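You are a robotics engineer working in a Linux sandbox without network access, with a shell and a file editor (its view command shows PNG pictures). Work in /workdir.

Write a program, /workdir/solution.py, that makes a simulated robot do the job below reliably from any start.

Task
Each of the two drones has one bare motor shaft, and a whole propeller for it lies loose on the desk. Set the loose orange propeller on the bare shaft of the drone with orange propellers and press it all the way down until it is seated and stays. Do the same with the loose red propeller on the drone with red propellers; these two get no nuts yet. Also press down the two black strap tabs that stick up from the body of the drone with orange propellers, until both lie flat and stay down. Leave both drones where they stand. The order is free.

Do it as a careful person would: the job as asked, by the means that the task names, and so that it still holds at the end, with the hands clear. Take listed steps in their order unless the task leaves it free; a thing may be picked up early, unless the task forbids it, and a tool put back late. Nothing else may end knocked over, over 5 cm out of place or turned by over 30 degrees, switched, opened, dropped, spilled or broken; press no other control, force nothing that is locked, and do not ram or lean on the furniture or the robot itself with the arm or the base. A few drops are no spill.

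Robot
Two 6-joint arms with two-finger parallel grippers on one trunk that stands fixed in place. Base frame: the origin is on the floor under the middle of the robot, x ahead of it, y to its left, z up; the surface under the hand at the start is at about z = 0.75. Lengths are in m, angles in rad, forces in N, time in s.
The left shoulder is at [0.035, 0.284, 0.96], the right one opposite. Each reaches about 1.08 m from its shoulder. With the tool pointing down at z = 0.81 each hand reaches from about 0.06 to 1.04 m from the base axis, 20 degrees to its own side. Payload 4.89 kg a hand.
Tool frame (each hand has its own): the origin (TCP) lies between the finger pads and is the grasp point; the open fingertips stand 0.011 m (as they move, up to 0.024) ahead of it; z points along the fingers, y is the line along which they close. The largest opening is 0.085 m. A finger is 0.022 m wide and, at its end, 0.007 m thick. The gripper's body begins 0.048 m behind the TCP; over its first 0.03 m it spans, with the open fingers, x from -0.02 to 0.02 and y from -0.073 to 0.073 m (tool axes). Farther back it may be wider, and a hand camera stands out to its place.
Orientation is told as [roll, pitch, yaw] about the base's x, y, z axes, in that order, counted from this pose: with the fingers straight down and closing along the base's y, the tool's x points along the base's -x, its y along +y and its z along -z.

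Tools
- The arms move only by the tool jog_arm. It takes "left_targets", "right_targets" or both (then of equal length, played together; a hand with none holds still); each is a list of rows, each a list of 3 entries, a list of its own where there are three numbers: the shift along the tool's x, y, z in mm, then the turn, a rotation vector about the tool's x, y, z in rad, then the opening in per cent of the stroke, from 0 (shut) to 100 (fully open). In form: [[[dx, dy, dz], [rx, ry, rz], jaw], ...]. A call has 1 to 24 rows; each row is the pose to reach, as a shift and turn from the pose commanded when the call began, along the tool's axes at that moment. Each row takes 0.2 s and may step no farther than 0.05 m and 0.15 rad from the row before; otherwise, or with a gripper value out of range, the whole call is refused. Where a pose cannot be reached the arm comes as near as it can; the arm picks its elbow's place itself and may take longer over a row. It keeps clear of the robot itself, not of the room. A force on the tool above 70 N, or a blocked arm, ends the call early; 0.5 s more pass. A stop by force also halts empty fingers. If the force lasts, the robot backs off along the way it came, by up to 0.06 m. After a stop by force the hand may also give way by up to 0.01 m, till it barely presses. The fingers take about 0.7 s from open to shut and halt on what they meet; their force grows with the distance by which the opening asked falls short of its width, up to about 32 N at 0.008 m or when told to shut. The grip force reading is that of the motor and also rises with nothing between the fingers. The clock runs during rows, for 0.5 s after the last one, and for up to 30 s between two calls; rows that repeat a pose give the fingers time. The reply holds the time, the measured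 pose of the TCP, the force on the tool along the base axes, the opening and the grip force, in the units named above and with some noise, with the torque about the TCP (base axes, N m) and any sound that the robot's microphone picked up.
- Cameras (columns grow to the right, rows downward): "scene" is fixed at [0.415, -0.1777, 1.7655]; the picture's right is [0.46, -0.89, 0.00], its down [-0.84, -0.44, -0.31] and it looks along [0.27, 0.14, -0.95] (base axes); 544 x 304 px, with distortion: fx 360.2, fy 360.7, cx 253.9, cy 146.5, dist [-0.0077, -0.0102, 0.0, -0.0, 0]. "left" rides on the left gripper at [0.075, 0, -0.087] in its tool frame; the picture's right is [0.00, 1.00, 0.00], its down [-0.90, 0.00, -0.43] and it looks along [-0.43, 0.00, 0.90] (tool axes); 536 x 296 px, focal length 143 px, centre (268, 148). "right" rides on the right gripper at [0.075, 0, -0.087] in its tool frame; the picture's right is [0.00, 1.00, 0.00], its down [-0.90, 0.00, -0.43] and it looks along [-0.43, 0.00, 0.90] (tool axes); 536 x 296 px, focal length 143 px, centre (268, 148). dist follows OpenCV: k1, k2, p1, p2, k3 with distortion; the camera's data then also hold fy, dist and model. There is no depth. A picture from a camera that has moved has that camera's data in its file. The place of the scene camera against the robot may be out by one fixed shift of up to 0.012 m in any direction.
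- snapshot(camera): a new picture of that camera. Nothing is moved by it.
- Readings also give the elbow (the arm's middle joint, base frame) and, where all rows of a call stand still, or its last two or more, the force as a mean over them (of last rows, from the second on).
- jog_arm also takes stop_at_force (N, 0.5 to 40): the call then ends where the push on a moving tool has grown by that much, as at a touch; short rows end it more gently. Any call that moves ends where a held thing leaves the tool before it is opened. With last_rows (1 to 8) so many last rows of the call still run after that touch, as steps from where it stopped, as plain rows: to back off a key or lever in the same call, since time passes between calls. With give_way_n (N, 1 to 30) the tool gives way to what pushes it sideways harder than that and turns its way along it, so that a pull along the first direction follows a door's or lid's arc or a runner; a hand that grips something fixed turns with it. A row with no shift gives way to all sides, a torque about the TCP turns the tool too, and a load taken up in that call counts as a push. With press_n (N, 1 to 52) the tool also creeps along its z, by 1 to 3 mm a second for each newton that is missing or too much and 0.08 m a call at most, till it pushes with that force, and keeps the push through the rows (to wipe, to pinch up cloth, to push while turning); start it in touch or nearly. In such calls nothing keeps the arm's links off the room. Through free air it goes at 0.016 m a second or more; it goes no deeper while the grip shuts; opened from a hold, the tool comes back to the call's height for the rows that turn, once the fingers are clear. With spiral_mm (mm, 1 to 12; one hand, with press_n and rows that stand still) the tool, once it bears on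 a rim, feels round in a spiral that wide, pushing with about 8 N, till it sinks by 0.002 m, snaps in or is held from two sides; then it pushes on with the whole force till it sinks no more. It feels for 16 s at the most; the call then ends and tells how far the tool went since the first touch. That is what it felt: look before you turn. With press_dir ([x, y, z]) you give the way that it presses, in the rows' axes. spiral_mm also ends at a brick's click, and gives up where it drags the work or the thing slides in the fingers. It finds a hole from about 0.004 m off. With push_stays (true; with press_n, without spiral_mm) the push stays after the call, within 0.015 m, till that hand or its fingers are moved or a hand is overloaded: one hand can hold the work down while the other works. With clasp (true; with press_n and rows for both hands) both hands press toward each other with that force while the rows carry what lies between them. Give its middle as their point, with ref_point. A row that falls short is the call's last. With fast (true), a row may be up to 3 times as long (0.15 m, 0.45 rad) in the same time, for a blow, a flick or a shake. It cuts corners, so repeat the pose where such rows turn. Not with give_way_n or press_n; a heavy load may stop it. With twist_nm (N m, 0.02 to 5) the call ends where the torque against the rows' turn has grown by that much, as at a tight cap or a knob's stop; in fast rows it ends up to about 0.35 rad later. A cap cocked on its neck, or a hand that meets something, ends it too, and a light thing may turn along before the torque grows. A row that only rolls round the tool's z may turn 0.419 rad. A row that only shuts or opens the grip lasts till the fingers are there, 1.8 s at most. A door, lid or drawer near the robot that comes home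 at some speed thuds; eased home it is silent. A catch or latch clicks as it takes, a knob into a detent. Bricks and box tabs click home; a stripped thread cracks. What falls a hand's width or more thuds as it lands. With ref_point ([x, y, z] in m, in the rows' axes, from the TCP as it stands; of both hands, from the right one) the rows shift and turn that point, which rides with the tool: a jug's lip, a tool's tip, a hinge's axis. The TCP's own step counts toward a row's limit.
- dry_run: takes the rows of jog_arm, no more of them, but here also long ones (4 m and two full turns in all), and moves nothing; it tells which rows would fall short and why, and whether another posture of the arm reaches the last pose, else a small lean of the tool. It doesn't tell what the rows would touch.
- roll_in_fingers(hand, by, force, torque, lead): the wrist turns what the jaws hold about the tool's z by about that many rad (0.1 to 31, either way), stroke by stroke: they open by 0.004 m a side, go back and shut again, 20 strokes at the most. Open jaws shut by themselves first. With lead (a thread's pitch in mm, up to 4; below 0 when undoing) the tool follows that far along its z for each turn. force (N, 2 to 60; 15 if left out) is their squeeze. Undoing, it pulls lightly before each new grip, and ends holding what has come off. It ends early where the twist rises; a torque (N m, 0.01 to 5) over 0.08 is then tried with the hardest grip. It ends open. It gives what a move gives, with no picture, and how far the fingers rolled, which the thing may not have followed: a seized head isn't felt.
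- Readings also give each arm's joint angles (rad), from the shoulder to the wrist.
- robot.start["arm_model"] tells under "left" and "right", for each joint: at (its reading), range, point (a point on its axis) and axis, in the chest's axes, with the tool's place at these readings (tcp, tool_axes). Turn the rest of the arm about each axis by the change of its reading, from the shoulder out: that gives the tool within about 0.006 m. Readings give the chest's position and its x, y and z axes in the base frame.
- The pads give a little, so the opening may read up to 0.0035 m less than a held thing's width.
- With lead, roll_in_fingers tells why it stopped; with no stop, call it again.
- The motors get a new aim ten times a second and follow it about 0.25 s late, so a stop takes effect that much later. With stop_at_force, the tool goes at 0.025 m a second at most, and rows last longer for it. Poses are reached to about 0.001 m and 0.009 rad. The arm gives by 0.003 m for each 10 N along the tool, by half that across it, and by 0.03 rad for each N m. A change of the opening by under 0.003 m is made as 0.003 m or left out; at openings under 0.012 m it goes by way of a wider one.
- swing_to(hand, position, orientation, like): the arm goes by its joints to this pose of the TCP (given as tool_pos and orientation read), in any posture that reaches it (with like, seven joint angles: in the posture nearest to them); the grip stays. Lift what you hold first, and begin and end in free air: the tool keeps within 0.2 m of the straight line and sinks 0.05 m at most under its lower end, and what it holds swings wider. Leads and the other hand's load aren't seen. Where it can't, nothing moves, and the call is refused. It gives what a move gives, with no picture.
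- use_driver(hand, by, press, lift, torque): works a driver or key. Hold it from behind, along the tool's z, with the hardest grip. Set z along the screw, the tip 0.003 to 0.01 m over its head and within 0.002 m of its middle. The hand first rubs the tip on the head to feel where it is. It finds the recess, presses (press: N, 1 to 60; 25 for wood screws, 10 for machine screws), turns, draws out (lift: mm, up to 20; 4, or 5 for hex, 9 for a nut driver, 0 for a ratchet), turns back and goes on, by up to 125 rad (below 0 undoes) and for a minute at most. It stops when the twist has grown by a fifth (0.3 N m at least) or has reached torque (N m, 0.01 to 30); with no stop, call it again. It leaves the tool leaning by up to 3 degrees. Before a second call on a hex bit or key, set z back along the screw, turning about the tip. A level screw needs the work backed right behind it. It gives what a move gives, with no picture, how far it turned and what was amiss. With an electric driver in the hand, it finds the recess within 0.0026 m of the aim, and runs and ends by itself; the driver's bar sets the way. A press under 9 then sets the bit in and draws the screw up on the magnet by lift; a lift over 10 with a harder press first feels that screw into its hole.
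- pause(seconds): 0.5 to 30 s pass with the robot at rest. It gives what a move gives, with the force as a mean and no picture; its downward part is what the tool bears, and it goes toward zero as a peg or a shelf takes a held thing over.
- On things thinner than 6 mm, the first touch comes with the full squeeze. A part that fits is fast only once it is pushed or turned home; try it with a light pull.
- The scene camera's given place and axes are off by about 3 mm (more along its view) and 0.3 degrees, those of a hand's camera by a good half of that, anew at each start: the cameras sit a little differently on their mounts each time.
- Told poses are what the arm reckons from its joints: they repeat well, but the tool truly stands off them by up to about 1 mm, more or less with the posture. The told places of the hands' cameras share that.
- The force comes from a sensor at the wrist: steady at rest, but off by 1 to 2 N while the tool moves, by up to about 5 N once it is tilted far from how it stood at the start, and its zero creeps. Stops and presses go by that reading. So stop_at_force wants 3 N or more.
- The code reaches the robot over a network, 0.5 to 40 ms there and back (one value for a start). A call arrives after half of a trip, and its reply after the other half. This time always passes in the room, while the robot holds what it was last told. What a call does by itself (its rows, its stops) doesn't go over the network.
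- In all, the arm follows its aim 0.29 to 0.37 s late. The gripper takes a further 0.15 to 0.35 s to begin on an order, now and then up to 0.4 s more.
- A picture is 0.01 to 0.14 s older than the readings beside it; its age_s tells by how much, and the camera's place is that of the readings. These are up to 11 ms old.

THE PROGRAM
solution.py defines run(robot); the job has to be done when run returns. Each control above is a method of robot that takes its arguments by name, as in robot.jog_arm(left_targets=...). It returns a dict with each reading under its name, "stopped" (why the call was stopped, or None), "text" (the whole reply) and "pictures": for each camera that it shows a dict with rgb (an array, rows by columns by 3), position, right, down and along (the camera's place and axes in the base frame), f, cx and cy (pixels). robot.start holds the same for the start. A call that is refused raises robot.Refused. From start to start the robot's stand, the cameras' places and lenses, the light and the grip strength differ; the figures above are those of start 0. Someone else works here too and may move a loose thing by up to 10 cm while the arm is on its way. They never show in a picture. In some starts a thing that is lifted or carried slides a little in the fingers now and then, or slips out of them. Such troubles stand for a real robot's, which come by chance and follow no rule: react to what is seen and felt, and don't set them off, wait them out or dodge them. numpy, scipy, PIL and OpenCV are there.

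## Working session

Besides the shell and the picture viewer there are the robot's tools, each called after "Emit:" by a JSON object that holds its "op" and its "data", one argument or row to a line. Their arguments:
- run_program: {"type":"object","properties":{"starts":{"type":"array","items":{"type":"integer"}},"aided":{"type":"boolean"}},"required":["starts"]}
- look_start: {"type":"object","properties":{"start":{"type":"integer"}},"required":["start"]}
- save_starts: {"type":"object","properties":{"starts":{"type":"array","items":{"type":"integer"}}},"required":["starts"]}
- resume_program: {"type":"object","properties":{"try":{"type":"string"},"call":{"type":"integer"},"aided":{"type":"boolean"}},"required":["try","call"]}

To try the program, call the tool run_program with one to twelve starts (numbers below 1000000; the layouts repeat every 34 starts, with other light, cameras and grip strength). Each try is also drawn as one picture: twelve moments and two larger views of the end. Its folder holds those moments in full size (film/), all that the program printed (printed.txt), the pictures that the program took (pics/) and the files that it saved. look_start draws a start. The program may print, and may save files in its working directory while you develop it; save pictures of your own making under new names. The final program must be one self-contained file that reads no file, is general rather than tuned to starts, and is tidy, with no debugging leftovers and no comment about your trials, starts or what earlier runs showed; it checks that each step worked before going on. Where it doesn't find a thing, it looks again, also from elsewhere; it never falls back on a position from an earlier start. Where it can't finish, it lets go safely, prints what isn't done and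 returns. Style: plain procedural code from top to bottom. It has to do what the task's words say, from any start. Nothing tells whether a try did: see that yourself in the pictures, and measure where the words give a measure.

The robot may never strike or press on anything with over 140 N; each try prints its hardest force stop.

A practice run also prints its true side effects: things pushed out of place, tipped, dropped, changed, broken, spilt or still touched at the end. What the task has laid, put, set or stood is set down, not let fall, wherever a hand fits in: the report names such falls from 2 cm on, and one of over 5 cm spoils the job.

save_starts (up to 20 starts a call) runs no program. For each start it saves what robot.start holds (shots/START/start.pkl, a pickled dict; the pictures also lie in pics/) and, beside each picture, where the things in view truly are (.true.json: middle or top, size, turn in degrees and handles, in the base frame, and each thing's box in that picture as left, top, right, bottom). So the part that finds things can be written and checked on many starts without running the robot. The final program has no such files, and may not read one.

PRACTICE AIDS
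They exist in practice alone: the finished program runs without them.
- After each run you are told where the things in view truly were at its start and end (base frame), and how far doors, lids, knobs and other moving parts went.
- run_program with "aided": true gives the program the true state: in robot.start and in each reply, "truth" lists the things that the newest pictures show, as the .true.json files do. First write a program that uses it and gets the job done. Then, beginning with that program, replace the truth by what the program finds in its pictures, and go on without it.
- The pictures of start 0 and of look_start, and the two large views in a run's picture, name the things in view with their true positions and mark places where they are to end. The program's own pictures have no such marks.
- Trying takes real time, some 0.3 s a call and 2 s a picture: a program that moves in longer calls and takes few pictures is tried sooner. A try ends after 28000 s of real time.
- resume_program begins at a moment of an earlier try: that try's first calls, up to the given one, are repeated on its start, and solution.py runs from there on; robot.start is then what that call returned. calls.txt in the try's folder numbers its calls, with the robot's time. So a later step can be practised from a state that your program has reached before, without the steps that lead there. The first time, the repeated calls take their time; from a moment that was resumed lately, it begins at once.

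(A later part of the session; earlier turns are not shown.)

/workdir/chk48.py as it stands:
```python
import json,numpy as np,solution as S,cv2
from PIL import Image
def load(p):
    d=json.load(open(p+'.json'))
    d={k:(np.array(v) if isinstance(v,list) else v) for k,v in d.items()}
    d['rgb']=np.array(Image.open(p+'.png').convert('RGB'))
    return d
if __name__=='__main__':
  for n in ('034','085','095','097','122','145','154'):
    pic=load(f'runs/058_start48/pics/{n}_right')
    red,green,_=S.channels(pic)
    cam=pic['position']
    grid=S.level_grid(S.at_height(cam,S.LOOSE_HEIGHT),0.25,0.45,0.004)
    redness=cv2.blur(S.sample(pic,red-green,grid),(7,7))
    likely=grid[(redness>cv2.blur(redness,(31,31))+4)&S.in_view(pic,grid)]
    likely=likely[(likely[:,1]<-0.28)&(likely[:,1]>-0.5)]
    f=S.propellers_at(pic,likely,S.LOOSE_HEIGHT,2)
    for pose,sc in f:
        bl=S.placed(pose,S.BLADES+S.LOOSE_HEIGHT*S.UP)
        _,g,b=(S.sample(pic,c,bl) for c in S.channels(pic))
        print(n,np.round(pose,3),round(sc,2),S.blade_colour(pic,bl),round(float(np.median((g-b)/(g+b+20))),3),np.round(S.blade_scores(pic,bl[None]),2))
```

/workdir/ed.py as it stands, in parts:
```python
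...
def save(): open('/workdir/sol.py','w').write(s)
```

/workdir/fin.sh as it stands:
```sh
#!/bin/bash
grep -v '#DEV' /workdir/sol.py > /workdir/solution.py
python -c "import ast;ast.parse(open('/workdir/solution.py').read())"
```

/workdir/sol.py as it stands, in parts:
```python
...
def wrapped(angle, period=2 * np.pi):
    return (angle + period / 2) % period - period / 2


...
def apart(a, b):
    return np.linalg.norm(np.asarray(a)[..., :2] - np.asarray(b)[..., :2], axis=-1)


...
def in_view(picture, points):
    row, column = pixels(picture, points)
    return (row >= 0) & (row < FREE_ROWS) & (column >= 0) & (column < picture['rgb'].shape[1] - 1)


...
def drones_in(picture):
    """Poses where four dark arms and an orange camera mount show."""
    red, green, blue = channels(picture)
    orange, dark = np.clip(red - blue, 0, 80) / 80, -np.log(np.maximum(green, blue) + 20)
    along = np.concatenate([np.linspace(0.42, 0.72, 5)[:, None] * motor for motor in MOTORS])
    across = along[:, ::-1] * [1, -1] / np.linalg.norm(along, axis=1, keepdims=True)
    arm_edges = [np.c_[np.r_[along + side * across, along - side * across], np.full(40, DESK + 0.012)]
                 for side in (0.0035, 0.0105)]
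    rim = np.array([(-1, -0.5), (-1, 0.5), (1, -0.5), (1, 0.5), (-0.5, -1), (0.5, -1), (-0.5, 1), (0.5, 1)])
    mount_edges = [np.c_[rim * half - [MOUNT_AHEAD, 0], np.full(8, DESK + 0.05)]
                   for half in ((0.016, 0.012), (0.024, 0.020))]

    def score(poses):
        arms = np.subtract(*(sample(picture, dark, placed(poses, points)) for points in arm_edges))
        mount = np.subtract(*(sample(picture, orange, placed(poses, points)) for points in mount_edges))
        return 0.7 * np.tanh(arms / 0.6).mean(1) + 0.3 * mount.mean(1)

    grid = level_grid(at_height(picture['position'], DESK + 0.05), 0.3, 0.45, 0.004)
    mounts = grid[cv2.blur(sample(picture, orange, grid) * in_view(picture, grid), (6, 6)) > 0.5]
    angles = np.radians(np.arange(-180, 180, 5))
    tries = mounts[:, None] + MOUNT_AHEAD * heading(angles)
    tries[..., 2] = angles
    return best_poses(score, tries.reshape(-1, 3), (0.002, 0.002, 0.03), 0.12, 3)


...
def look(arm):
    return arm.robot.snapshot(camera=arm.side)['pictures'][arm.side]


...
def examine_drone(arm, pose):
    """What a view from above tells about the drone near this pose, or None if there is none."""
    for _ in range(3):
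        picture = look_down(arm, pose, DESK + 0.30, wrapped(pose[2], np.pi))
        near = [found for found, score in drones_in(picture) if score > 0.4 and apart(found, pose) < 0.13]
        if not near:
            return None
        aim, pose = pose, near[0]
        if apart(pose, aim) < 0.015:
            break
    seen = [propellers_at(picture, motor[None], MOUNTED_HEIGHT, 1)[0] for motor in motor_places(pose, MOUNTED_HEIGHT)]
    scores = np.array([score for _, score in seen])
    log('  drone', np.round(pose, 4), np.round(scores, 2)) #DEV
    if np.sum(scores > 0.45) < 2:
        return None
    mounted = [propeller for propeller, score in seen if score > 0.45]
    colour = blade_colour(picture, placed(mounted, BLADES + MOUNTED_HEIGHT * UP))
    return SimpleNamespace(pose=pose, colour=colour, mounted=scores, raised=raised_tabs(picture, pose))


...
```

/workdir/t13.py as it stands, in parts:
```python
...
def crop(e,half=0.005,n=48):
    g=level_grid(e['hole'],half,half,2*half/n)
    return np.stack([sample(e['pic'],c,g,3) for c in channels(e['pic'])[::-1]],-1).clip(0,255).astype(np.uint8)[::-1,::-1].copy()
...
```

```bash
cd /workdir && python - <<'E'
s=open('sol.py').read()
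def sub(a,b):
    global s
    assert s.count(a)==1,(a,s.count(a))
    s=s.replace(a,b)
sub("in_view(picture, grid), (6, 6)) > 0.5]","in_view(picture, grid), (6, 6)) > 0.35]")
sub("if score > 0.4 and apart(found, pose) < 0.13]","if score > 0.3 and apart(found, pose) < 0.13]")
open('sol.py','w').write(s)
E
grep -v '#DEV' sol.py > cand.py; OMP_NUM_THREADS=1 python stress.py | head -16
cat > regress.py <<'E'
import json,glob,time,numpy as np,cand as N,final_v6 as O
from multiprocessing import Pool
from chk48 import load
def one(p):
    d=json.load(open(p+'.json')); z,al=d['position'][2],d['along'][2]
    if not(abs(al+0.9376)<0.02 and (abs(z-1.05)<0.006 or abs(z-1.10)<0.006)): return []
    pic=load(p); t=time.process_time(); a=O.drones_in(pic); t1=time.process_time(); b=N.drones_in(pic); t2=time.process_time()
    return [(p,z,a,b,t1-t,t2-t1)]
if __name__=='__main__':
    ps=[f[:-4] for f in sorted(glob.glob('runs/05[5-9]_start*/pics/*.png')) if 'scene' not in f and '/000' not in f]
    with Pool(2) as P: res=sum(P.map(one,ps,8),[])
    print(len(res),'time',np.mean([r[4] for r in res]),np.mean([r[5] for r in res]))
    lost=0; fa=fb=0
    for p,z,a,b,_,_ in res:
        real=lambda q:abs(N.wrapped(q[2]+0.15))<0.4 and 0.74<q[0]<0.85 and (-0.2<q[1]<-0.05 or 0.04<q[1]<0.18)
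        for q,s in a:
            if s>0.4 and real(q) and not any(N.apart(q,r)<0.004 and abs(N.wrapped(q[2]-r[2]))<0.04 for r,_ in b):
                lost+=1; print('lost',p,np.round(q,3),s,[(np.round(r,3),x) for r,x in b])
        if z>1.08:
            fa+=sum(s>0.3 and not real(q) for q,s in a); fb+=sum(s>0.3 and not real(q) for q,s in b)
    print('lost',lost,'false lookout candidates',fa,fb,'in',sum(r[1]>1.08 for r in res))
E
OMP_NUM_THREADS=1 python regress.py
```

```text
runs/057_start40/pics/100_right
   1 0 score 0.49 err 0.0 mm 0.0 deg [1.   0.98 0.98 0.99] orange []
   1.3 0 score 0.41 err 0.5 mm -0.4 deg [1.   0.97 0.98 0.99] orange []
   1.7 0 score 0.36 err 5.6 mm 1.1 deg [ 0.98 -0.09  0.97  0.91] orange []
   2.2 0 none
   1.3 0.9 score 0.37 err 0.6 mm -0.4 deg [0.99 0.94 0.97 0.98] orange []
   0.5 0 score 0.44 err 0.0 mm 0.0 deg [0.99 0.94 0.94 0.96] orange []
   0.5 0.9 score 0.41 err 0.0 mm -0.2 deg [0.98 0.92 0.91 0.93] orange []
runs/057_start40/pics/016_right
   1 0 score 0.50 err 0.0 mm 0.0 deg [0.13 0.97 0.99 0.99] orange ['nose', 'tail']
   1.3 0 score 0.40 err 0.0 mm 0.0 deg [0.16 0.94 0.99 0.96] orange ['nose', 'tail']
   1.7 0 score 0.22 err 108.7 mm 162.0 deg [ 0.01 -0.07  0.07  0.02] None ['nose']
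   2.2 0 score 0.22 err 73.9 mm -118.9 deg [ 0.06  0.    0.13 -0.16] None ['nose']
   1.3 0.9 score 0.36 err 0.0 mm 0.0 deg [0.1  0.89 0.99 0.93] orange ['nose', 'tail']
   0.5 0 score 0.46 err 0.0 mm 0.0 deg [0.11 0.92 0.97 0.96] orange ['nose', 'tail']
   0.5 0.9 score 0.40 err 0.2 mm 0.0 deg [0.09 0.89 0.95 0.94] orange ['nose', 'tail']
216 time 0.19419347638888873 0.42919572894907415
lost runs/059_start50/pics/032_right [ 0.82   0.058 -0.141] 0.41191524 [(array([ 0.825, -0.177, -0.152]), np.float32(0.7134309)), (array([0.932, 0.136, 0.752]), np.float32(0.38660538)), (array([ 0.812,  0.114, -0.236]), np.float32(0.38577944))]
lost 1 false lookout candidates 21 23 in 24
```

```bash
cd /workdir && ./fin.sh && cp solution.py final_v7.py && diff final_v6.py solution.py; awk 'length>120' solution.py; md5sum solution.py
```

```text
168c168
<     mounts = grid[cv2.blur(sample(picture, orange, grid) * in_view(picture, grid), (6, 6)) > 0.5]
---
>     mounts = grid[cv2.blur(sample(picture, orange, grid) * in_view(picture, grid), (6, 6)) > 0.35]
175,178c175,176
< def blade_scores(picture, blades, coldest=-255):
<     """How much warmer than its surroundings each of the three blades looks, for many placings of BLADES."""
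<     red, green, blue = channels(picture)
<     warmth = np.maximum(red - 0.35 * (green + blue), coldest)
---
> def along_blades(picture, image, blades):
>     """An image's values on the blades and to either side of them, for many placings of BLADES."""
182,183c180,188
<     values = [sample(picture, warmth, lines + offset * across) for offset in (-0.0025, 0.0025, -0.012, 0.012)]
<     return np.tanh((np.mean(values[:2], 0) - np.max(values[2:], 0)) / 27).mean(2)
---
>     values = [sample(picture, image, lines + offset * across) for offset in (-0.0025, 0.0025, -0.012, 0.012)]
>     return values[:2], values[2:]
> 
> 
> def blade_scores(picture, blades, coldest=-255):
>     """How much warmer than its surroundings each of the three blades looks, for many placings of BLADES."""
>     red, green, blue = channels(picture)
>     on, beside = along_blades(picture, np.maximum(red - 0.35 * (green + blue), coldest), blades)
>     return np.tanh((np.mean(on, 0) - np.max(beside, 0)) / 27).mean(2)
205,206c210,213
<     _, green, blue = (sample(picture, channel, blades) for channel in channels(picture))
<     return 'orange' if np.median((green - blue) / (green + blue + 20)) > 0.07 else 'red'
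---
>     """Orange blades are yellower than their surroundings and red ones are not, whatever the camera's colour cast."""
>     _, green, blue = channels(picture)
>     on, beside = along_blades(picture, (green - blue) / (green + blue + 20), blades)
>     return 'orange' if np.percentile(on, 75) - np.median(beside) > 0.1 else 'red'
220c227
<             and blade_colour(picture, placed(pose, BLADES + LOOSE_HEIGHT * UP)) == colour]
---
>             and blade_colour(picture, placed([pose], BLADES + LOOSE_HEIGHT * UP)) == colour]
436c443
<         near = [found for found, score in drones_in(picture) if score > 0.4 and apart(found, pose) < 0.13]
---
>         near = [found for found, score in drones_in(picture) if score > 0.3 and apart(found, pose) < 0.13]
9d439e785efd286fcb19f7516f620268  solution.py
```

Emit:
{"op": "run_program", "data": {
  "starts": [55,56,57,58,59,60]
}}

```text
start 55: the program ran to its end; ended at 171 s after 105 calls; force stops 0; side effects: none; picture: runs/060_start55/film.png
truly, at the start (base frame, m): amber drone nose port motor middle [0.745, -0.205, 0.776], turned to -0.0 degrees (shut 0.0, open 360.0); red drone nose starboard motor middle [0.765, 0.209, 0.776], turned to 0.0 degrees (shut 0.0, open 360.0); amber drone nose strap tab middle [0.839, -0.075, 0.808], turned to 70.0 degrees (shut 0.0, open 70.0); amber drone tail strap tab middle [0.864, -0.201, 0.817], turned to 70.0 degrees (shut 0.0, open 70.0); amber nose port propeller middle [0.75, -0.396, 0.757], turned -90.0 degrees; amber drone nose battery strap middle [0.831, -0.13, 0.797], slid to -0.0 (shut -0.003, open 0.003); amber tail port propeller middle [0.868, -0.221, 0.788], turned -90.0 degrees; amber-propeller drone middle [0.825, -0.126, 0.777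], turned -99.0 degrees; amber drone tail port motor middle [0.877, -0.228, 0.776], turned to -0.0 degrees (shut 0.0, open 360.0); amber drone tail battery strap middle [0.873, -0.146, 0.797], slid to -0.0 (shut -0.003, open 0.003); red drone nose strap tab middle [0.827, 0.147, 0.796], turned to -0.0 degrees (shut 0.0, open 70.0); red nose port propeller middle [0.74, 0.019, 0.786], turned -89.0 degrees; red drone nose battery strap middle [0.822, 0.122, 0.79], slid to -0.0 (shut -0.003, open 0.003); red drone nose port motor middle [0.736, 0.031, 0.775], turned to 0.3 degrees (shut 0.0, open 360.0); amber nose starboard propeller middle [0.777, -0.012, 0.788], turned -90.0 degrees; desk pad middle [0.825, -0.097, 0.751], turned -89.0 degrees
truly, at the end (base frame, m): amber drone nose port motor middle [0.746, -0.206, 0.774], turned to -2.3 degrees (shut 0.0, open 360.0); red drone nose starboard motor middle [0.767, 0.21, 0.776], turned to -7.5 degrees (shut 0.0, open 360.0); amber drone nose strap tab middle [0.833, -0.106, 0.811], turned to -0.0 degrees (shut 0.0, open 70.0); amber drone tail strap tab middle [0.869, -0.166, 0.812], turned to -0.0 degrees (shut 0.0, open 70.0); drone video goggles middle [0.793, -0.592, 0.801], turned -20.0 degrees; amber nose port propeller middle [0.742, -0.221, 0.786], turned -102.0 degrees; red nose starboard propeller middle [0.767, 0.198, 0.786], turned -53.0 degrees; padded pouch middle [0.92, -0.377, 0.77]; propeller nut middle [0.878, -0.226, 0.798], turned -89.0 degrees; amber tail port propeller middle [0.869, -0.219, 0.79], turned -89.0 degrees; tied strap bundle middle [0.881, 0.247, 0.77], turned -88.0 degrees
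truly, parts that move: amber drone nose port motor turns from 0 (shut) to 360 (open) degrees: -0 at the start, -2.3 to -0 on the way, -2.3 at the end; red drone nose starboard motor turns from 0 (shut) to 360 (open) degrees: 0 at the start, -8.2 to 0 on the way, -7.5 at the end; amber drone nose strap tab turns from 0 (shut) to 70 (open) degrees: 70 at the start, -0 to 70 on the way, -0 at the end; amber drone tail strap tab turns from 0 (shut) to 70 (open) degrees: 70 at the start, -0 to 70 on the way, -0 at the end; amber drone nose battery strap slides from -3 (shut) to 3 (open) mm: -0 at the start, -0.1 to -0 on the way, -0.1 at the end; amber drone tail port motor turns from 0 (shut) to 360 (open) degrees: -0 at the start, -0 to -0 on the way, -0 at the end; amber drone tail battery strap slides from -3 (shut) to 3 (open) mm: -0 at the start, -0 to 0.1 on the way, 0.1 at the end; red drone nose strap tab turns from 0 (shut) to 70 (open) degrees: -0 at the start, -0 to -0 on the way, -0 at the end
Both propellers are seated and both tabs lie flat.

start 56: the program ran to its end; ended at 295 s after 206 calls; force stops 0; side effects: none; picture: runs/060_start56/film.png
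truly, at the start (base frame, m): amber drone nose port motor middle [0.695, -0.205, 0.776], turned to -0.0 degrees (shut 0.0, open 360.0); red drone nose starboard motor middle [0.715, 0.209, 0.776], turned to 0.0 degrees (shut 0.0, open 360.0); amber drone nose strap tab middle [0.789, -0.075, 0.808], turned to 70.0 degrees (shut 0.0, open 70.0); amber drone tail strap tab middle [0.814, -0.201, 0.817], turned to 70.0 degrees (shut 0.0, open 70.0); amber nose port propeller middle [0.7, -0.396, 0.757], turned -90.0 degrees; red nose port propeller middle [0.69, 0.019, 0.786], turned -89.0 degrees; red drone nose port motor middle [0.686, 0.031, 0.775], turned to 0.3 degrees (shut 0.0, open 360.0); red drone nose strap tab middle [0.777, 0.147, 0.796], turned to -0.0 degrees (shut 0.0, open 70.0); red drone nose battery strap middle [0.772, 0.122, 0.79], slid to -0.0 (shut -0.003, open 0.003); red-propeller drone middle [0.767, 0.109, 0.777], turned -99.0 degrees; amber nose starboard propeller middle [0.727, -0.012, 0.788], turned -90.0 degrees; red drone tail strap tab middle [0.807, 0.065, 0.797], turned to -0.0 degrees (shut 0.0, open 70.0); red drone tail battery strap middle [0.811, 0.09, 0.792], slid to -0.0 (shut -0.003, open 0.003); amber drone nose battery strap middle [0.781, -0.13, 0.797], slid to -0.0 (shut -0.003, open 0.003); amber tail port propeller middle [0.818, -0.221, 0.788], turned -90.0 degrees; amber-propeller drone middle [0.775, -0.126, 0.777], turned -99.0 degrees
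truly, at the end (base frame, m): amber drone nose port motor middle [0.695, -0.207, 0.774], turned to 5.0 degrees (shut 0.0, open 360.0); red drone nose starboard motor middle [0.717, 0.209, 0.776], turned to 0.2 degrees (shut 0.0, open 360.0); amber drone nose strap tab middle [0.782, -0.106, 0.811], turned to -0.0 degrees (shut 0.0, open 70.0); amber drone tail strap tab middle [0.818, -0.167, 0.812], turned to -0.0 degrees (shut 0.0, open 70.0); drone video goggles middle [0.743, -0.592, 0.801], turned -20.0 degrees; amber nose port propeller middle [0.691, -0.222, 0.786], turned -103.0 degrees; red nose starboard propeller middle [0.716, 0.198, 0.786], turned -53.0 degrees; padded pouch middle [0.87, -0.377, 0.77]; propeller nut middle [0.828, -0.226, 0.798], turned -89.0 degrees; amber tail port propeller middle [0.818, -0.22, 0.79], turned -89.0 degrees; yellow battery black lead middle [0.893, 0.499, 0.758]; tied strap bundle middle [0.831, 0.247, 0.77], turned -88.0 degrees; amber drone tail port motor middle [0.828, -0.226, 0.778], turned to -0.0 degrees (shut 0.0, open 360.0); yellow battery red lead middle [0.901, 0.499, 0.762]; yellow battery plug middle [0.899, 0.424, 0.754], turned -180.0 degrees; red drone nose strap tab middle [0.777, 0.147, 0.796], turned to -0.0 degrees (shut 0.0, open 70.0)
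truly, parts that move: amber drone nose port motor turns from 0 (shut) to 360 (open) degrees: -0 at the start, -0 to 5.8 on the way, 5 at the end; red drone nose starboard motor turns from 0 (shut) to 360 (open) degrees: 0 at the start, -3.6 to 0.2 on the way, 0.2 at the end; amber drone nose strap tab turns from 0 (shut) to 70 (open) degrees: 70 at the start, -0 to 70 on the way, -0 at the end; amber drone tail strap tab turns from 0 (shut) to 70 (open) degrees: 70 at the start, -0 to 70 on the way, -0 at the end; red drone nose port motor turns from 0 (shut) to 360 (open) degrees: 0.3 at the start, 0.3 to 0.3 on the way, 0.3 at the end; red drone nose strap tab turns from 0 (shut) to 70 (open) degrees: -0 at the start, -0 to -0 on the way, -0 at the end; red drone nose battery strap slides from -3 (shut) to 3 (open) mm: -0 at the start, -0 to -0 on the way, -0 at the end; red drone tail strap tab turns from 0 (shut) to 70 (open) degrees: -0 at the start, -0 to -0 on the way, -0 at the end
Both propellers are seated and both tabs lie flat.

start 57: the program ran to its end; ended at 258 s after 156 calls; force stops 0; side effects: amber drone prop4 was pushed out of place; picture: runs/060_start57/film.png
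truly, at the start (base frame, m): amber drone nose port motor middle [0.745, -0.205, 0.776], turned to -0.0 degrees (shut 0.0, open 360.0); red drone nose starboard motor middle [0.765, 0.209, 0.776], turned to 0.0 degrees (shut 0.0, open 360.0); amber drone nose strap tab middle [0.839, -0.075, 0.808], turned to 70.0 degrees (shut 0.0, open 70.0); amber drone tail strap tab middle [0.864, -0.201, 0.817], turned to 70.0 degrees (shut 0.0, open 70.0); amber nose port propeller middle [0.75, -0.396, 0.757], turned -90.0 degrees; amber drone nose battery strap middle [0.831, -0.13, 0.797], slid to -0.0 (shut -0.003, open 0.003); amber tail port propeller middle [0.868, -0.221, 0.788], turned -90.0 degrees; amber-propeller drone middle [0.825, -0.126, 0.777], turned -99.0 degrees; amber drone tail port motor middle [0.877, -0.228, 0.776], turned to -0.0 degrees (shut 0.0, open 360.0); amber drone tail battery strap middle [0.873, -0.146, 0.797], slid to -0.0 (shut -0.003, open 0.003); red nose port propeller middle [0.74, 0.019, 0.786], turned -89.0 degrees; red drone nose port motor middle [0.736, 0.031, 0.775], turned to 0.3 degrees (shut 0.0, open 360.0); amber nose starboard propeller middle [0.777, -0.012, 0.788], turned -90.0 degrees; red drone nose strap tab middle [0.827, 0.147, 0.796], turned to -0.0 degrees (shut 0.0, open 70.0); amber drone power socket middle [0.921, -0.149, 0.805], turned to 32.0 degrees (shut -15.0, open 45.0); amber drone nose starboard motor middle [0.773, -0.024, 0.776], turned to -0.1 degrees (shut 0.0, open 360.0)
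truly, at the end (base frame, m): amber drone nose port motor middle [0.761, -0.228, 0.774], turned to -4.5 degrees (shut 0.0, open 360.0); red drone nose starboard motor middle [0.767, 0.209, 0.776], turned to 0.4 degrees (shut 0.0, open 360.0); amber drone nose strap tab middle [0.83, -0.115, 0.811], turned to -0.0 degrees (shut 0.0, open 70.0); amber drone tail strap tab middle [0.876, -0.169, 0.81], turned to -0.0 degrees (shut 0.0, open 70.0); drone video goggles middle [0.793, -0.592, 0.801], turned -20.0 degrees; amber nose port propeller middle [0.76, -0.244, 0.785], turned -93.0 degrees; red nose starboard propeller middle [0.767, 0.198, 0.786], turned -53.0 degrees; padded pouch middle [0.92, -0.377, 0.77]; tied strap bundle middle [0.881, 0.247, 0.77], turned -88.0 degrees
truly, parts that move: amber drone nose port motor turns from 0 (shut) to 360 (open) degrees: -0 at the start, -4.5 to 3.3 on the way, -4.5 at the end; red drone nose starboard motor turns from 0 (shut) to 360 (open) degrees: 0 at the start, -0.8 to 0.4 on the way, 0.4 at the end; amber drone nose strap tab turns from 0 (shut) to 70 (open) degrees: 70 at the start, -0 to 70 on the way, -0 at the end; amber drone tail strap tab turns from 0 (shut) to 70 (open) degrees: 70 at the start, -0 to 70 on the way, -0 at the end; amber drone nose battery strap slides from -3 (shut) to 3 (open) mm: -0 at the start, -0 to 0.2 on the way, 0.2 at the end; amber drone tail port motor turns from 0 (shut) to 360 (open) degrees: -0 at the start, -0 to -0 on the way, -0 at the end; amber drone tail battery strap slides from -3 (shut) to 3 (open) mm: -0 at the start, -0 to 0.4 on the way, 0.4 at the end; red drone nose port motor turns from 0 (shut) to 360 (open) degrees: 0.3 at the start, 0.3 to 0.3 on the way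, 0.3 at the end
Both propellers are seated and both tabs lie flat.

start 58: the program ran to its end; ended at 246 s after 137 calls; force stops 0; side effects: none; picture: runs/060_start58/film.png
truly, at the start (base frame, m): amber drone nose port motor middle [0.695, -0.205, 0.776], turned to -0.0 degrees (shut 0.0, open 360.0); red drone nose starboard motor middle [0.715, 0.209, 0.776], turned to 0.0 degrees (shut 0.0, open 360.0); amber drone nose strap tab middle [0.789, -0.075, 0.808], turned to 70.0 degrees (shut 0.0, open 70.0); amber drone tail strap tab middle [0.814, -0.201, 0.817], turned to 70.0 degrees (shut 0.0, open 70.0); red drone nose strap tab middle [0.777, 0.147, 0.796], turned to -0.0 degrees (shut 0.0, open 70.0); amber nose port propeller middle [0.7, -0.396, 0.757], turned -90.0 degrees; red drone nose battery strap middle [0.772, 0.122, 0.79], slid to -0.0 (shut -0.003, open 0.003); red-propeller drone middle [0.767, 0.109, 0.777], turned -99.0 degrees; red nose port propeller middle [0.69, 0.019, 0.786], turned -89.0 degrees; red nose starboard propeller middle [0.713, 0.371, 0.754], turned -90.0 degrees; amber drone nose battery strap middle [0.781, -0.13, 0.797], slid to -0.0 (shut -0.003, open 0.003); red tail starboard propeller middle [0.844, 0.199, 0.786], turned -90.0 degrees; red drone tail battery strap middle [0.811, 0.09, 0.792], slid to -0.0 (shut -0.003, open 0.003); red drone nose port motor middle [0.686, 0.031, 0.775], turned to 0.3 degrees (shut 0.0, open 360.0); tied strap bundle middle [0.831, 0.247, 0.77], turned -88.0 degrees; red drone tail strap tab middle [0.807, 0.065, 0.797], turned to -0.0 degrees (shut 0.0, open 70.0)
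truly, at the end (base frame, m): amber drone nose port motor middle [0.695, -0.206, 0.774], turned to 7.3 degrees (shut 0.0, open 360.0); red drone nose starboard motor middle [0.717, 0.209, 0.776], turned to -1.6 degrees (shut 0.0, open 360.0); amber drone nose strap tab middle [0.782, -0.106, 0.811], turned to -0.0 degrees (shut 0.0, open 70.0); amber drone tail strap tab middle [0.818, -0.167, 0.812], turned to -0.0 degrees (shut 0.0, open 70.0); drone video goggles middle [0.743, -0.592, 0.801], turned -20.0 degrees; amber nose port propeller middle [0.691, -0.221, 0.786], turned -102.0 degrees; red nose starboard propeller middle [0.716, 0.198, 0.786], turned -57.0 degrees; padded pouch middle [0.87, -0.377, 0.77]; propeller nut middle [0.827, -0.227, 0.798], turned -89.0 degrees; amber tail port propeller middle [0.818, -0.22, 0.79], turned -89.0 degrees; tied strap bundle middle [0.831, 0.247, 0.77], turned -88.0 degrees; yellow battery black lead middle [0.893, 0.498, 0.758]; amber drone tail port motor middle [0.828, -0.227, 0.778], turned to -0.0 degrees (shut 0.0, open 360.0); yellow battery red lead middle [0.901, 0.499, 0.762]; yellow battery plug middle [0.899, 0.424, 0.754], turned -180.0 degrees; red drone nose strap tab middle [0.777, 0.147, 0.796], turned to -0.0 degrees (shut 0.0, open 70.0)
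truly, parts that move: amber drone nose port motor turns from 0 (shut) to 360 (open) degrees: -0 at the start, -1 to 8.6 on the way, 7.3 at the end; red drone nose starboard motor turns from 0 (shut) to 360 (open) degrees: 0 at the start, -1.6 to 0.5 on the way, -1.6 at the end; amber drone nose strap tab turns from 0 (shut) to 70 (open) degrees: 70 at the start, -0 to 70 on the way, -0 at the end; amber drone tail strap tab turns from 0 (shut) to 70 (open) degrees: 70 at the start, -0 to 70 on the way, -0 at the end; red drone nose strap tab turns from 0 (shut) to 70 (open) degrees: -0 at the start, -0 to -0 on the way, -0 at the end; red drone nose battery strap slides from -3 (shut) to 3 (open) mm: -0 at the start, -0 to -0 on the way, -0 at the end; amber drone nose battery strap slides from -3 (shut) to 3 (open) mm: -0 at the start, -0 to 0.3 on the way, 0.3 at the end; red drone tail battery strap slides from -3 (shut) to 3 (open) mm: -0 at the start, -0 to -0 on the way, -0 at the end
Both propellers are seated and both tabs lie flat.

start 59: the program ran to its end; ended at 234 s after 137 calls; force stops 0; side effects: none; picture: runs/060_start59/film.png
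truly, at the start (base frame, m): amber drone nose port motor middle [0.745, -0.205, 0.776], turned to -0.0 degrees (shut 0.0, open 360.0); red drone nose starboard motor middle [0.765, 0.209, 0.776], turned to 0.0 degrees (shut 0.0, open 360.0); amber drone nose strap tab middle [0.839, -0.075, 0.808], turned to 70.0 degrees (shut 0.0, open 70.0); amber drone tail strap tab middle [0.864, -0.201, 0.817], turned to 70.0 degrees (shut 0.0, open 70.0); red nose port propeller middle [0.74, 0.019, 0.786], turned -89.0 degrees; red drone nose strap tab middle [0.827, 0.147, 0.796], turned to -0.0 degrees (shut 0.0, open 70.0); red drone nose port motor middle [0.736, 0.031, 0.775], turned to 0.3 degrees (shut 0.0, open 360.0); red drone nose battery strap middle [0.822, 0.122, 0.79], slid to -0.0 (shut -0.003, open 0.003); amber nose port propeller middle [0.75, -0.396, 0.757], turned -90.0 degrees; red-propeller drone middle [0.817, 0.109, 0.777], turned -99.0 degrees; red drone tail battery strap middle [0.861, 0.09, 0.792], slid to -0.0 (shut -0.003, open 0.003); red drone tail strap tab middle [0.857, 0.065, 0.797], turned to -0.0 degrees (shut 0.0, open 70.0); amber nose starboard propeller middle [0.777, -0.012, 0.788], turned -90.0 degrees; red nose starboard propeller middle [0.763, 0.371, 0.754], turned -90.0 degrees; propeller nut middle [0.897, 0.187, 0.794], turned -90.0 degrees; amber drone nose starboard motor middle [0.773, -0.024, 0.776], turned to -0.1 degrees (shut 0.0, open 360.0)
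truly, at the end (base frame, m): amber drone nose port motor middle [0.747, -0.207, 0.776], turned to -1.7 degrees (shut 0.0, open 360.0); red drone nose starboard motor middle [0.768, 0.21, 0.776], turned to 8.0 degrees (shut 0.0, open 360.0); amber drone nose strap tab middle [0.834, -0.106, 0.81], turned to -0.0 degrees (shut 0.0, open 70.0); amber drone tail strap tab middle [0.871, -0.166, 0.81], turned to -0.0 degrees (shut 0.0, open 70.0); drone video goggles middle [0.793, -0.592, 0.801], turned -20.0 degrees; amber nose port propeller middle [0.744, -0.222, 0.788], turned -101.0 degrees; red nose starboard propeller middle [0.768, 0.198, 0.786], turned -52.0 degrees; padded pouch middle [0.92, -0.377, 0.77]; propeller nut middle [0.88, -0.226, 0.795], turned -88.0 degrees; amber tail port propeller middle [0.871, -0.219, 0.788], turned -88.0 degrees; tied strap bundle middle [0.88, 0.247, 0.77], turned -88.0 degrees
truly, parts that move: amber drone nose port motor turns from 0 (shut) to 360 (open) degrees: -0 at the start, -1.7 to -0 on the way, -1.7 at the end; red drone nose starboard motor turns from 0 (shut) to 360 (open) degrees: 0 at the start, -0.3 to 8 on the way, 8 at the end; amber drone nose strap tab turns from 0 (shut) to 70 (open) degrees: 70 at the start, -0 to 70 on the way, -0 at the end; amber drone tail strap tab turns from 0 (shut) to 70 (open) degrees: 70 at the start, -0 to 70 on the way, -0 at the end; red drone nose strap tab turns from 0 (shut) to 70 (open) degrees: -0 at the start, -0 to -0 on the way, -0 at the end; red drone nose port motor turns from 0 (shut) to 360 (open) degrees: 0.3 at the start, 0.3 to 1.4 on the way, 1.4 at the end; red drone nose battery strap slides from -3 (shut) to 3 (open) mm: -0 at the start, -0 to -0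 on the way, -0 at the end; red drone tail battery strap slides from -3 (shut) to 3 (open) mm: -0 at the start, -0 to -0 on the way, -0 at the end
Both propellers are seated and both tabs lie flat.

start 60: the program ran to its end; ended at 290 s after 193 calls; force stops 0; side effects: none; picture: runs/060_start60/film.png
truly, at the start (base frame, m): amber drone nose port motor middle [0.695, -0.205, 0.776], turned to -0.0 degrees (shut 0.0, open 360.0); red drone nose starboard motor middle [0.715, 0.209, 0.776], turned to 0.0 degrees (shut 0.0, open 360.0); amber drone nose strap tab middle [0.789, -0.075, 0.808], turned to 70.0 degrees (shut 0.0, open 70.0); amber drone tail strap tab middle [0.814, -0.201, 0.817], turned to 70.0 degrees (shut 0.0, open 70.0); amber nose port propeller middle [0.7, -0.396, 0.757], turned -90.0 degrees; red nose port propeller middle [0.69, 0.019, 0.786], turned -89.0 degrees; red drone nose port motor middle [0.686, 0.031, 0.775], turned to 0.3 degrees (shut 0.0, open 360.0); red drone nose strap tab middle [0.777, 0.147, 0.796], turned to -0.0 degrees (shut 0.0, open 70.0); red drone nose battery strap middle [0.772, 0.122, 0.79], slid to -0.0 (shut -0.003, open 0.003); amber drone nose battery strap middle [0.781, -0.13, 0.797], slid to -0.0 (shut -0.003, open 0.003); red-propeller drone middle [0.767, 0.109, 0.777], turned -99.0 degrees; amber tail port propeller middle [0.818, -0.221, 0.788], turned -90.0 degrees; amber drone tail port motor middle [0.827, -0.228, 0.776], turned to -0.0 degrees (shut 0.0, open 360.0); amber-propeller drone middle [0.775, -0.126, 0.777], turned -99.0 degrees; amber drone tail battery strap middle [0.823, -0.146, 0.797], slid to -0.0 (shut -0.003, open 0.003); amber nose starboard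 propeller middle [0.727, -0.012, 0.788], turned -90.0 degrees
truly, at the end (base frame, m): amber drone nose port motor middle [0.696, -0.207, 0.774], turned to 3.8 degrees (shut 0.0, open 360.0); red drone nose starboard motor middle [0.716, 0.209, 0.776], turned to -0.1 degrees (shut 0.0, open 360.0); amber drone nose strap tab middle [0.782, -0.106, 0.811], turned to -0.0 degrees (shut 0.0, open 70.0); amber drone tail strap tab middle [0.818, -0.167, 0.812], turned to -0.0 degrees (shut 0.0, open 70.0); drone video goggles middle [0.743, -0.592, 0.801], turned -20.0 degrees; amber nose port propeller middle [0.693, -0.222, 0.786], turned -100.0 degrees; red nose starboard propeller middle [0.716, 0.198, 0.786], turned -55.0 degrees; padded pouch middle [0.87, -0.377, 0.77]; propeller nut middle [0.829, -0.226, 0.798], turned -88.0 degrees; amber tail port propeller middle [0.819, -0.219, 0.79], turned -88.0 degrees; yellow battery black lead middle [0.893, 0.498, 0.758]; tied strap bundle middle [0.831, 0.247, 0.77], turned -88.0 degrees; amber drone tail port motor middle [0.829, -0.226, 0.778], turned to -0.0 degrees (shut 0.0, open 360.0); yellow battery red lead middle [0.901, 0.499, 0.762]; yellow battery plug middle [0.899, 0.424, 0.754], turned -180.0 degrees; red drone nose strap tab middle [0.777, 0.147, 0.796], turned to -0.0 degrees (shut 0.0, open 70.0)
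truly, parts that move: amber drone nose port motor turns from 0 (shut) to 360 (open) degrees: -0 at the start, -0 to 5.2 on the way, 3.8 at the end; red drone nose starboard motor turns from 0 (shut) to 360 (open) degrees: 0 at the start, -0.1 to 1.8 on the way, -0.1 at the end; amber drone nose strap tab turns from 0 (shut) to 70 (open) degrees: 70 at the start, -0 to 70 on the way, -0 at the end; amber drone tail strap tab turns from 0 (shut) to 70 (open) degrees: 70 at the start, -0 to 70 on the way, -0 at the end; red drone nose port motor turns from 0 (shut) to 360 (open) degrees: 0.3 at the start, 0.3 to 0.3 on the way, 0.3 at the end; red drone nose strap tab turns from 0 (shut) to 70 (open) degrees: -0 at the start, -0 to -0 on the way, -0 at the end; red drone nose battery strap slides from -3 (shut) to 3 (open) mm: -0 at the start, -0 to -0 on the way, -0 at the end; amber drone nose battery strap slides from -3 (shut) to 3 (open) mm: -0 at the start, -0 to 0.2 on the way, 0.2 at the end
Both propellers are seated and both tabs lie flat.
```

```bash
cd /workdir && cat > sheet.py <<'E'
import glob,os,sys
from PIL import Image,ImageDraw
def sheet(d,out,W=200,H=150,cols=8):
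    fs=sorted(f for f in glob.glob(f'{d}/pics/*.png') if not os.path.basename(f).startswith('000'))
    rows=(len(fs)+cols-1)//cols
    sh=Image.new('RGB',(cols*W,rows*H))
    for i,f in enumerate(fs):
        im=Image.open(f).convert('RGB').crop((268-120,30,268+120,210)).resize((W,H))
        ImageDraw.Draw(im).text((2,2),os.path.basename(f)[:-4],fill=(255,255,0))
        sh.paste(im,((i%cols)*W,(i//cols)*H))
    sh.save(out)
for a in sys.argv[1:]:
    d=sorted(glob.glob(f'runs/*_start{a}'))[-1]
    sheet(d,f'sheet_{a}.png')
E
python sheet.py 56 57 58 59 60; cat runs/060_start57/calls.txt | tr '\n' ';' | sed 's/jog_arm/j/g; s/snapshot/S/g; s/ s / /g'
```

```text
1 2.2 j;2 4.3 j;3 4.3 S;4 6.0 j;5 6.0 S;6 9.4 j;7 12.7 j;8 12.7 S;9 16.3 j;10 19.5 j;11 19.5 S;12 22.1 j;13 24.8 j;14 28.7 j;15 30.6 j;16 32.2 j;17 33.8 j;18 36.6 j;19 40.1 j;20 42.0 j;21 43.6 j;22 44.9 j;23 44.9 S;24 46.3 j;25 46.3 S;26 48.1 j;27 48.1 S;28 51.6 j;29 52.8 j;30 52.8 S;31 54.7 j;32 56.5 j;33 61.1 j;34 61.1 S;35 64.0 j;36 64.0 S;37 66.4 j;38 68.8 j;39 70.1 j;40 70.1 S;41 71.5 j;42 73.9 j;43 75.9 j;44 77.7 j;45 80.5 j;46 80.5 S;47 83.1 j;48 83.1 S;49 85.4 j;50 85.4 S;51 86.8 j;52 86.8 S;53 88.4 j;54 88.4 S;55 92.7 j;56 97.2 j;57 100.3 j;58 102.3 j;59 104.5 j;60 113.7 j;61 116.7 j;62 118.7 j;63 121.1 j;64 123.7 j;65 123.7 S;66 126.2 j;67 126.2 S;68 129.2 j;69 130.4 j;70 130.4 S;71 132.3 j;72 134.2 j;73 138.8 j;74 138.8 S;75 141.7 j;76 141.7 S;77 144.1 j;78 146.5 j;79 147.8 j;80 147.8 S;81 149.2 j;82 151.0 j;83 152.1 j;84 152.1 S;85 153.3 j;86 154.3 j;87 155.4 j;88 156.4 j;89 159.4 j;90 159.4 S;91 160.8 j;92 163.3 j;93 165.5 j;94 167.2 j;95 169.8 j;96 169.8 S;97 173.1 j;98 176.6 j;99 176.6 S;100 178.4 j;101 178.4 S;102 181.4 j;103 182.6 j;104 182.6 S;105 184.5 j;106 186.5 j;107 191.2 j;108 191.2 S;109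 194.2 j;110 194.2 S;111 196.7 j;112 198.9 j;113 200.1 j;114 200.1 S;115 201.7 j;116 203.8 j;117 204.8 j;118 204.8 S;119 206.1 j;120 207.1 j;121 208.1 j;122 209.1 j;123 210.8 j;124 212.2 j;125 213.5 j;126 213.5 S;127 214.7 j;128 215.8 j;129 216.8 j;130 217.8 j;131 219.4 j;132 220.9 j;133 222.1 j;134 222.1 S;135 223.4 j;136 224.4 j;137 225.4 j;138 226.4 j;139 228.1 j;140 229.5 j;141 230.7 j;142 230.7 S;143 232.0 j;144 233.0 j;145 236.0 j;146 236.0 S;147 237.5 j;148 240.8 j;149 243.0 j;150 244.8 j;151 247.4 j;152 247.4 S;153 251.1 j;154 254.2 j;155 254.2 S;156 257.7 j;
```

View /workdir/sheet_57.png

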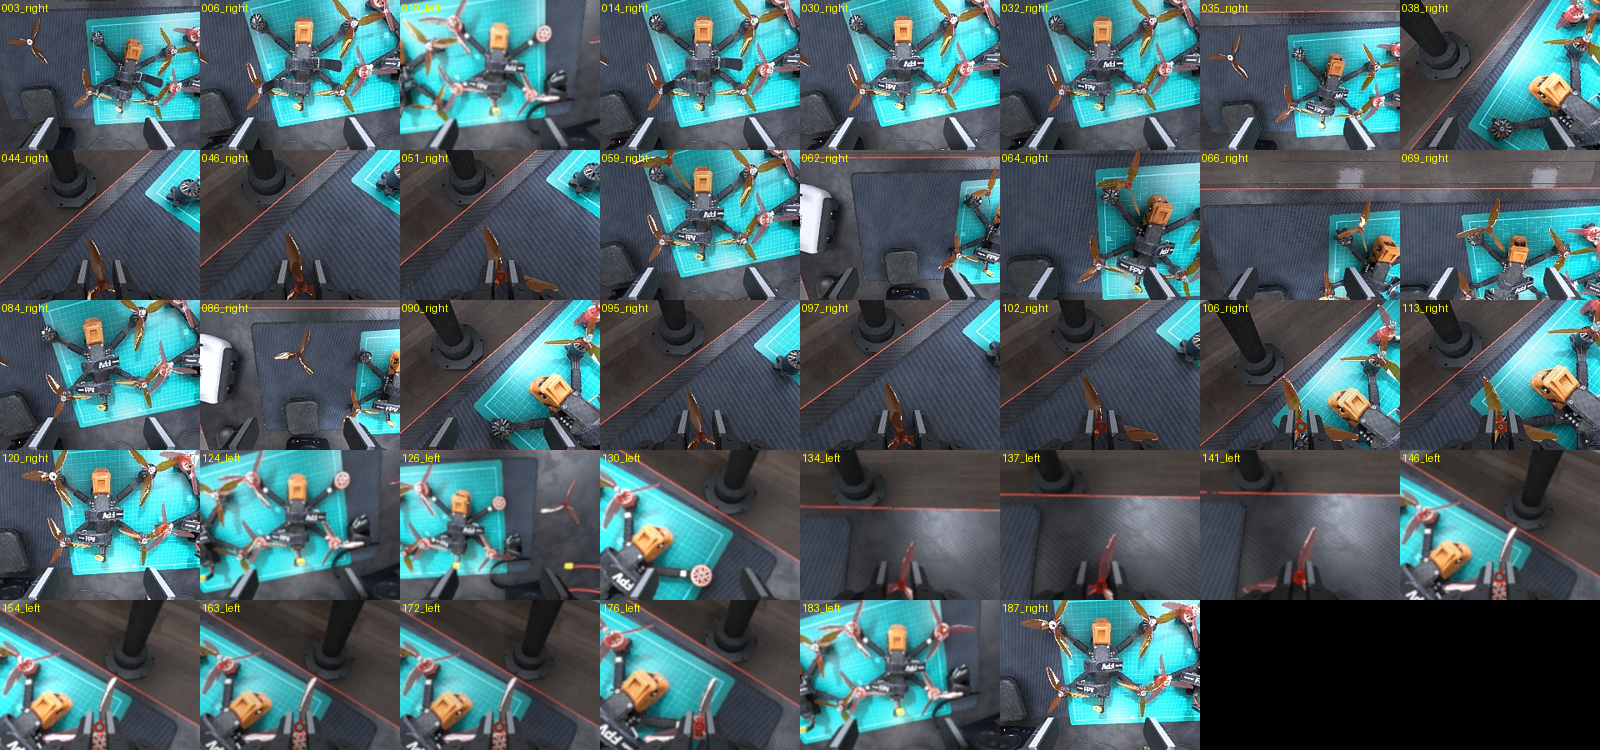

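```bash
cd /workdir && python - <<'E'
import sys; sys.argv=sys.argv[:1]
from sheet import sheet
from PIL import Image
import glob
ims=[]
for a in (56,58,59,60):
    sheet(f'runs/060_start{a}','t.png',W=120,H=90,cols=14); ims.append(Image.open('t.png').copy())
H=sum(i.height+8 for i in ims); sh=Image.new('RGB',(ims[0].width,H),(255,255,255)); y=0
for i in ims: sh.paste(i,(0,y)); y+=i.height+8
sh.save('sheet_multi.png')
E
```

```text
(no output)
```

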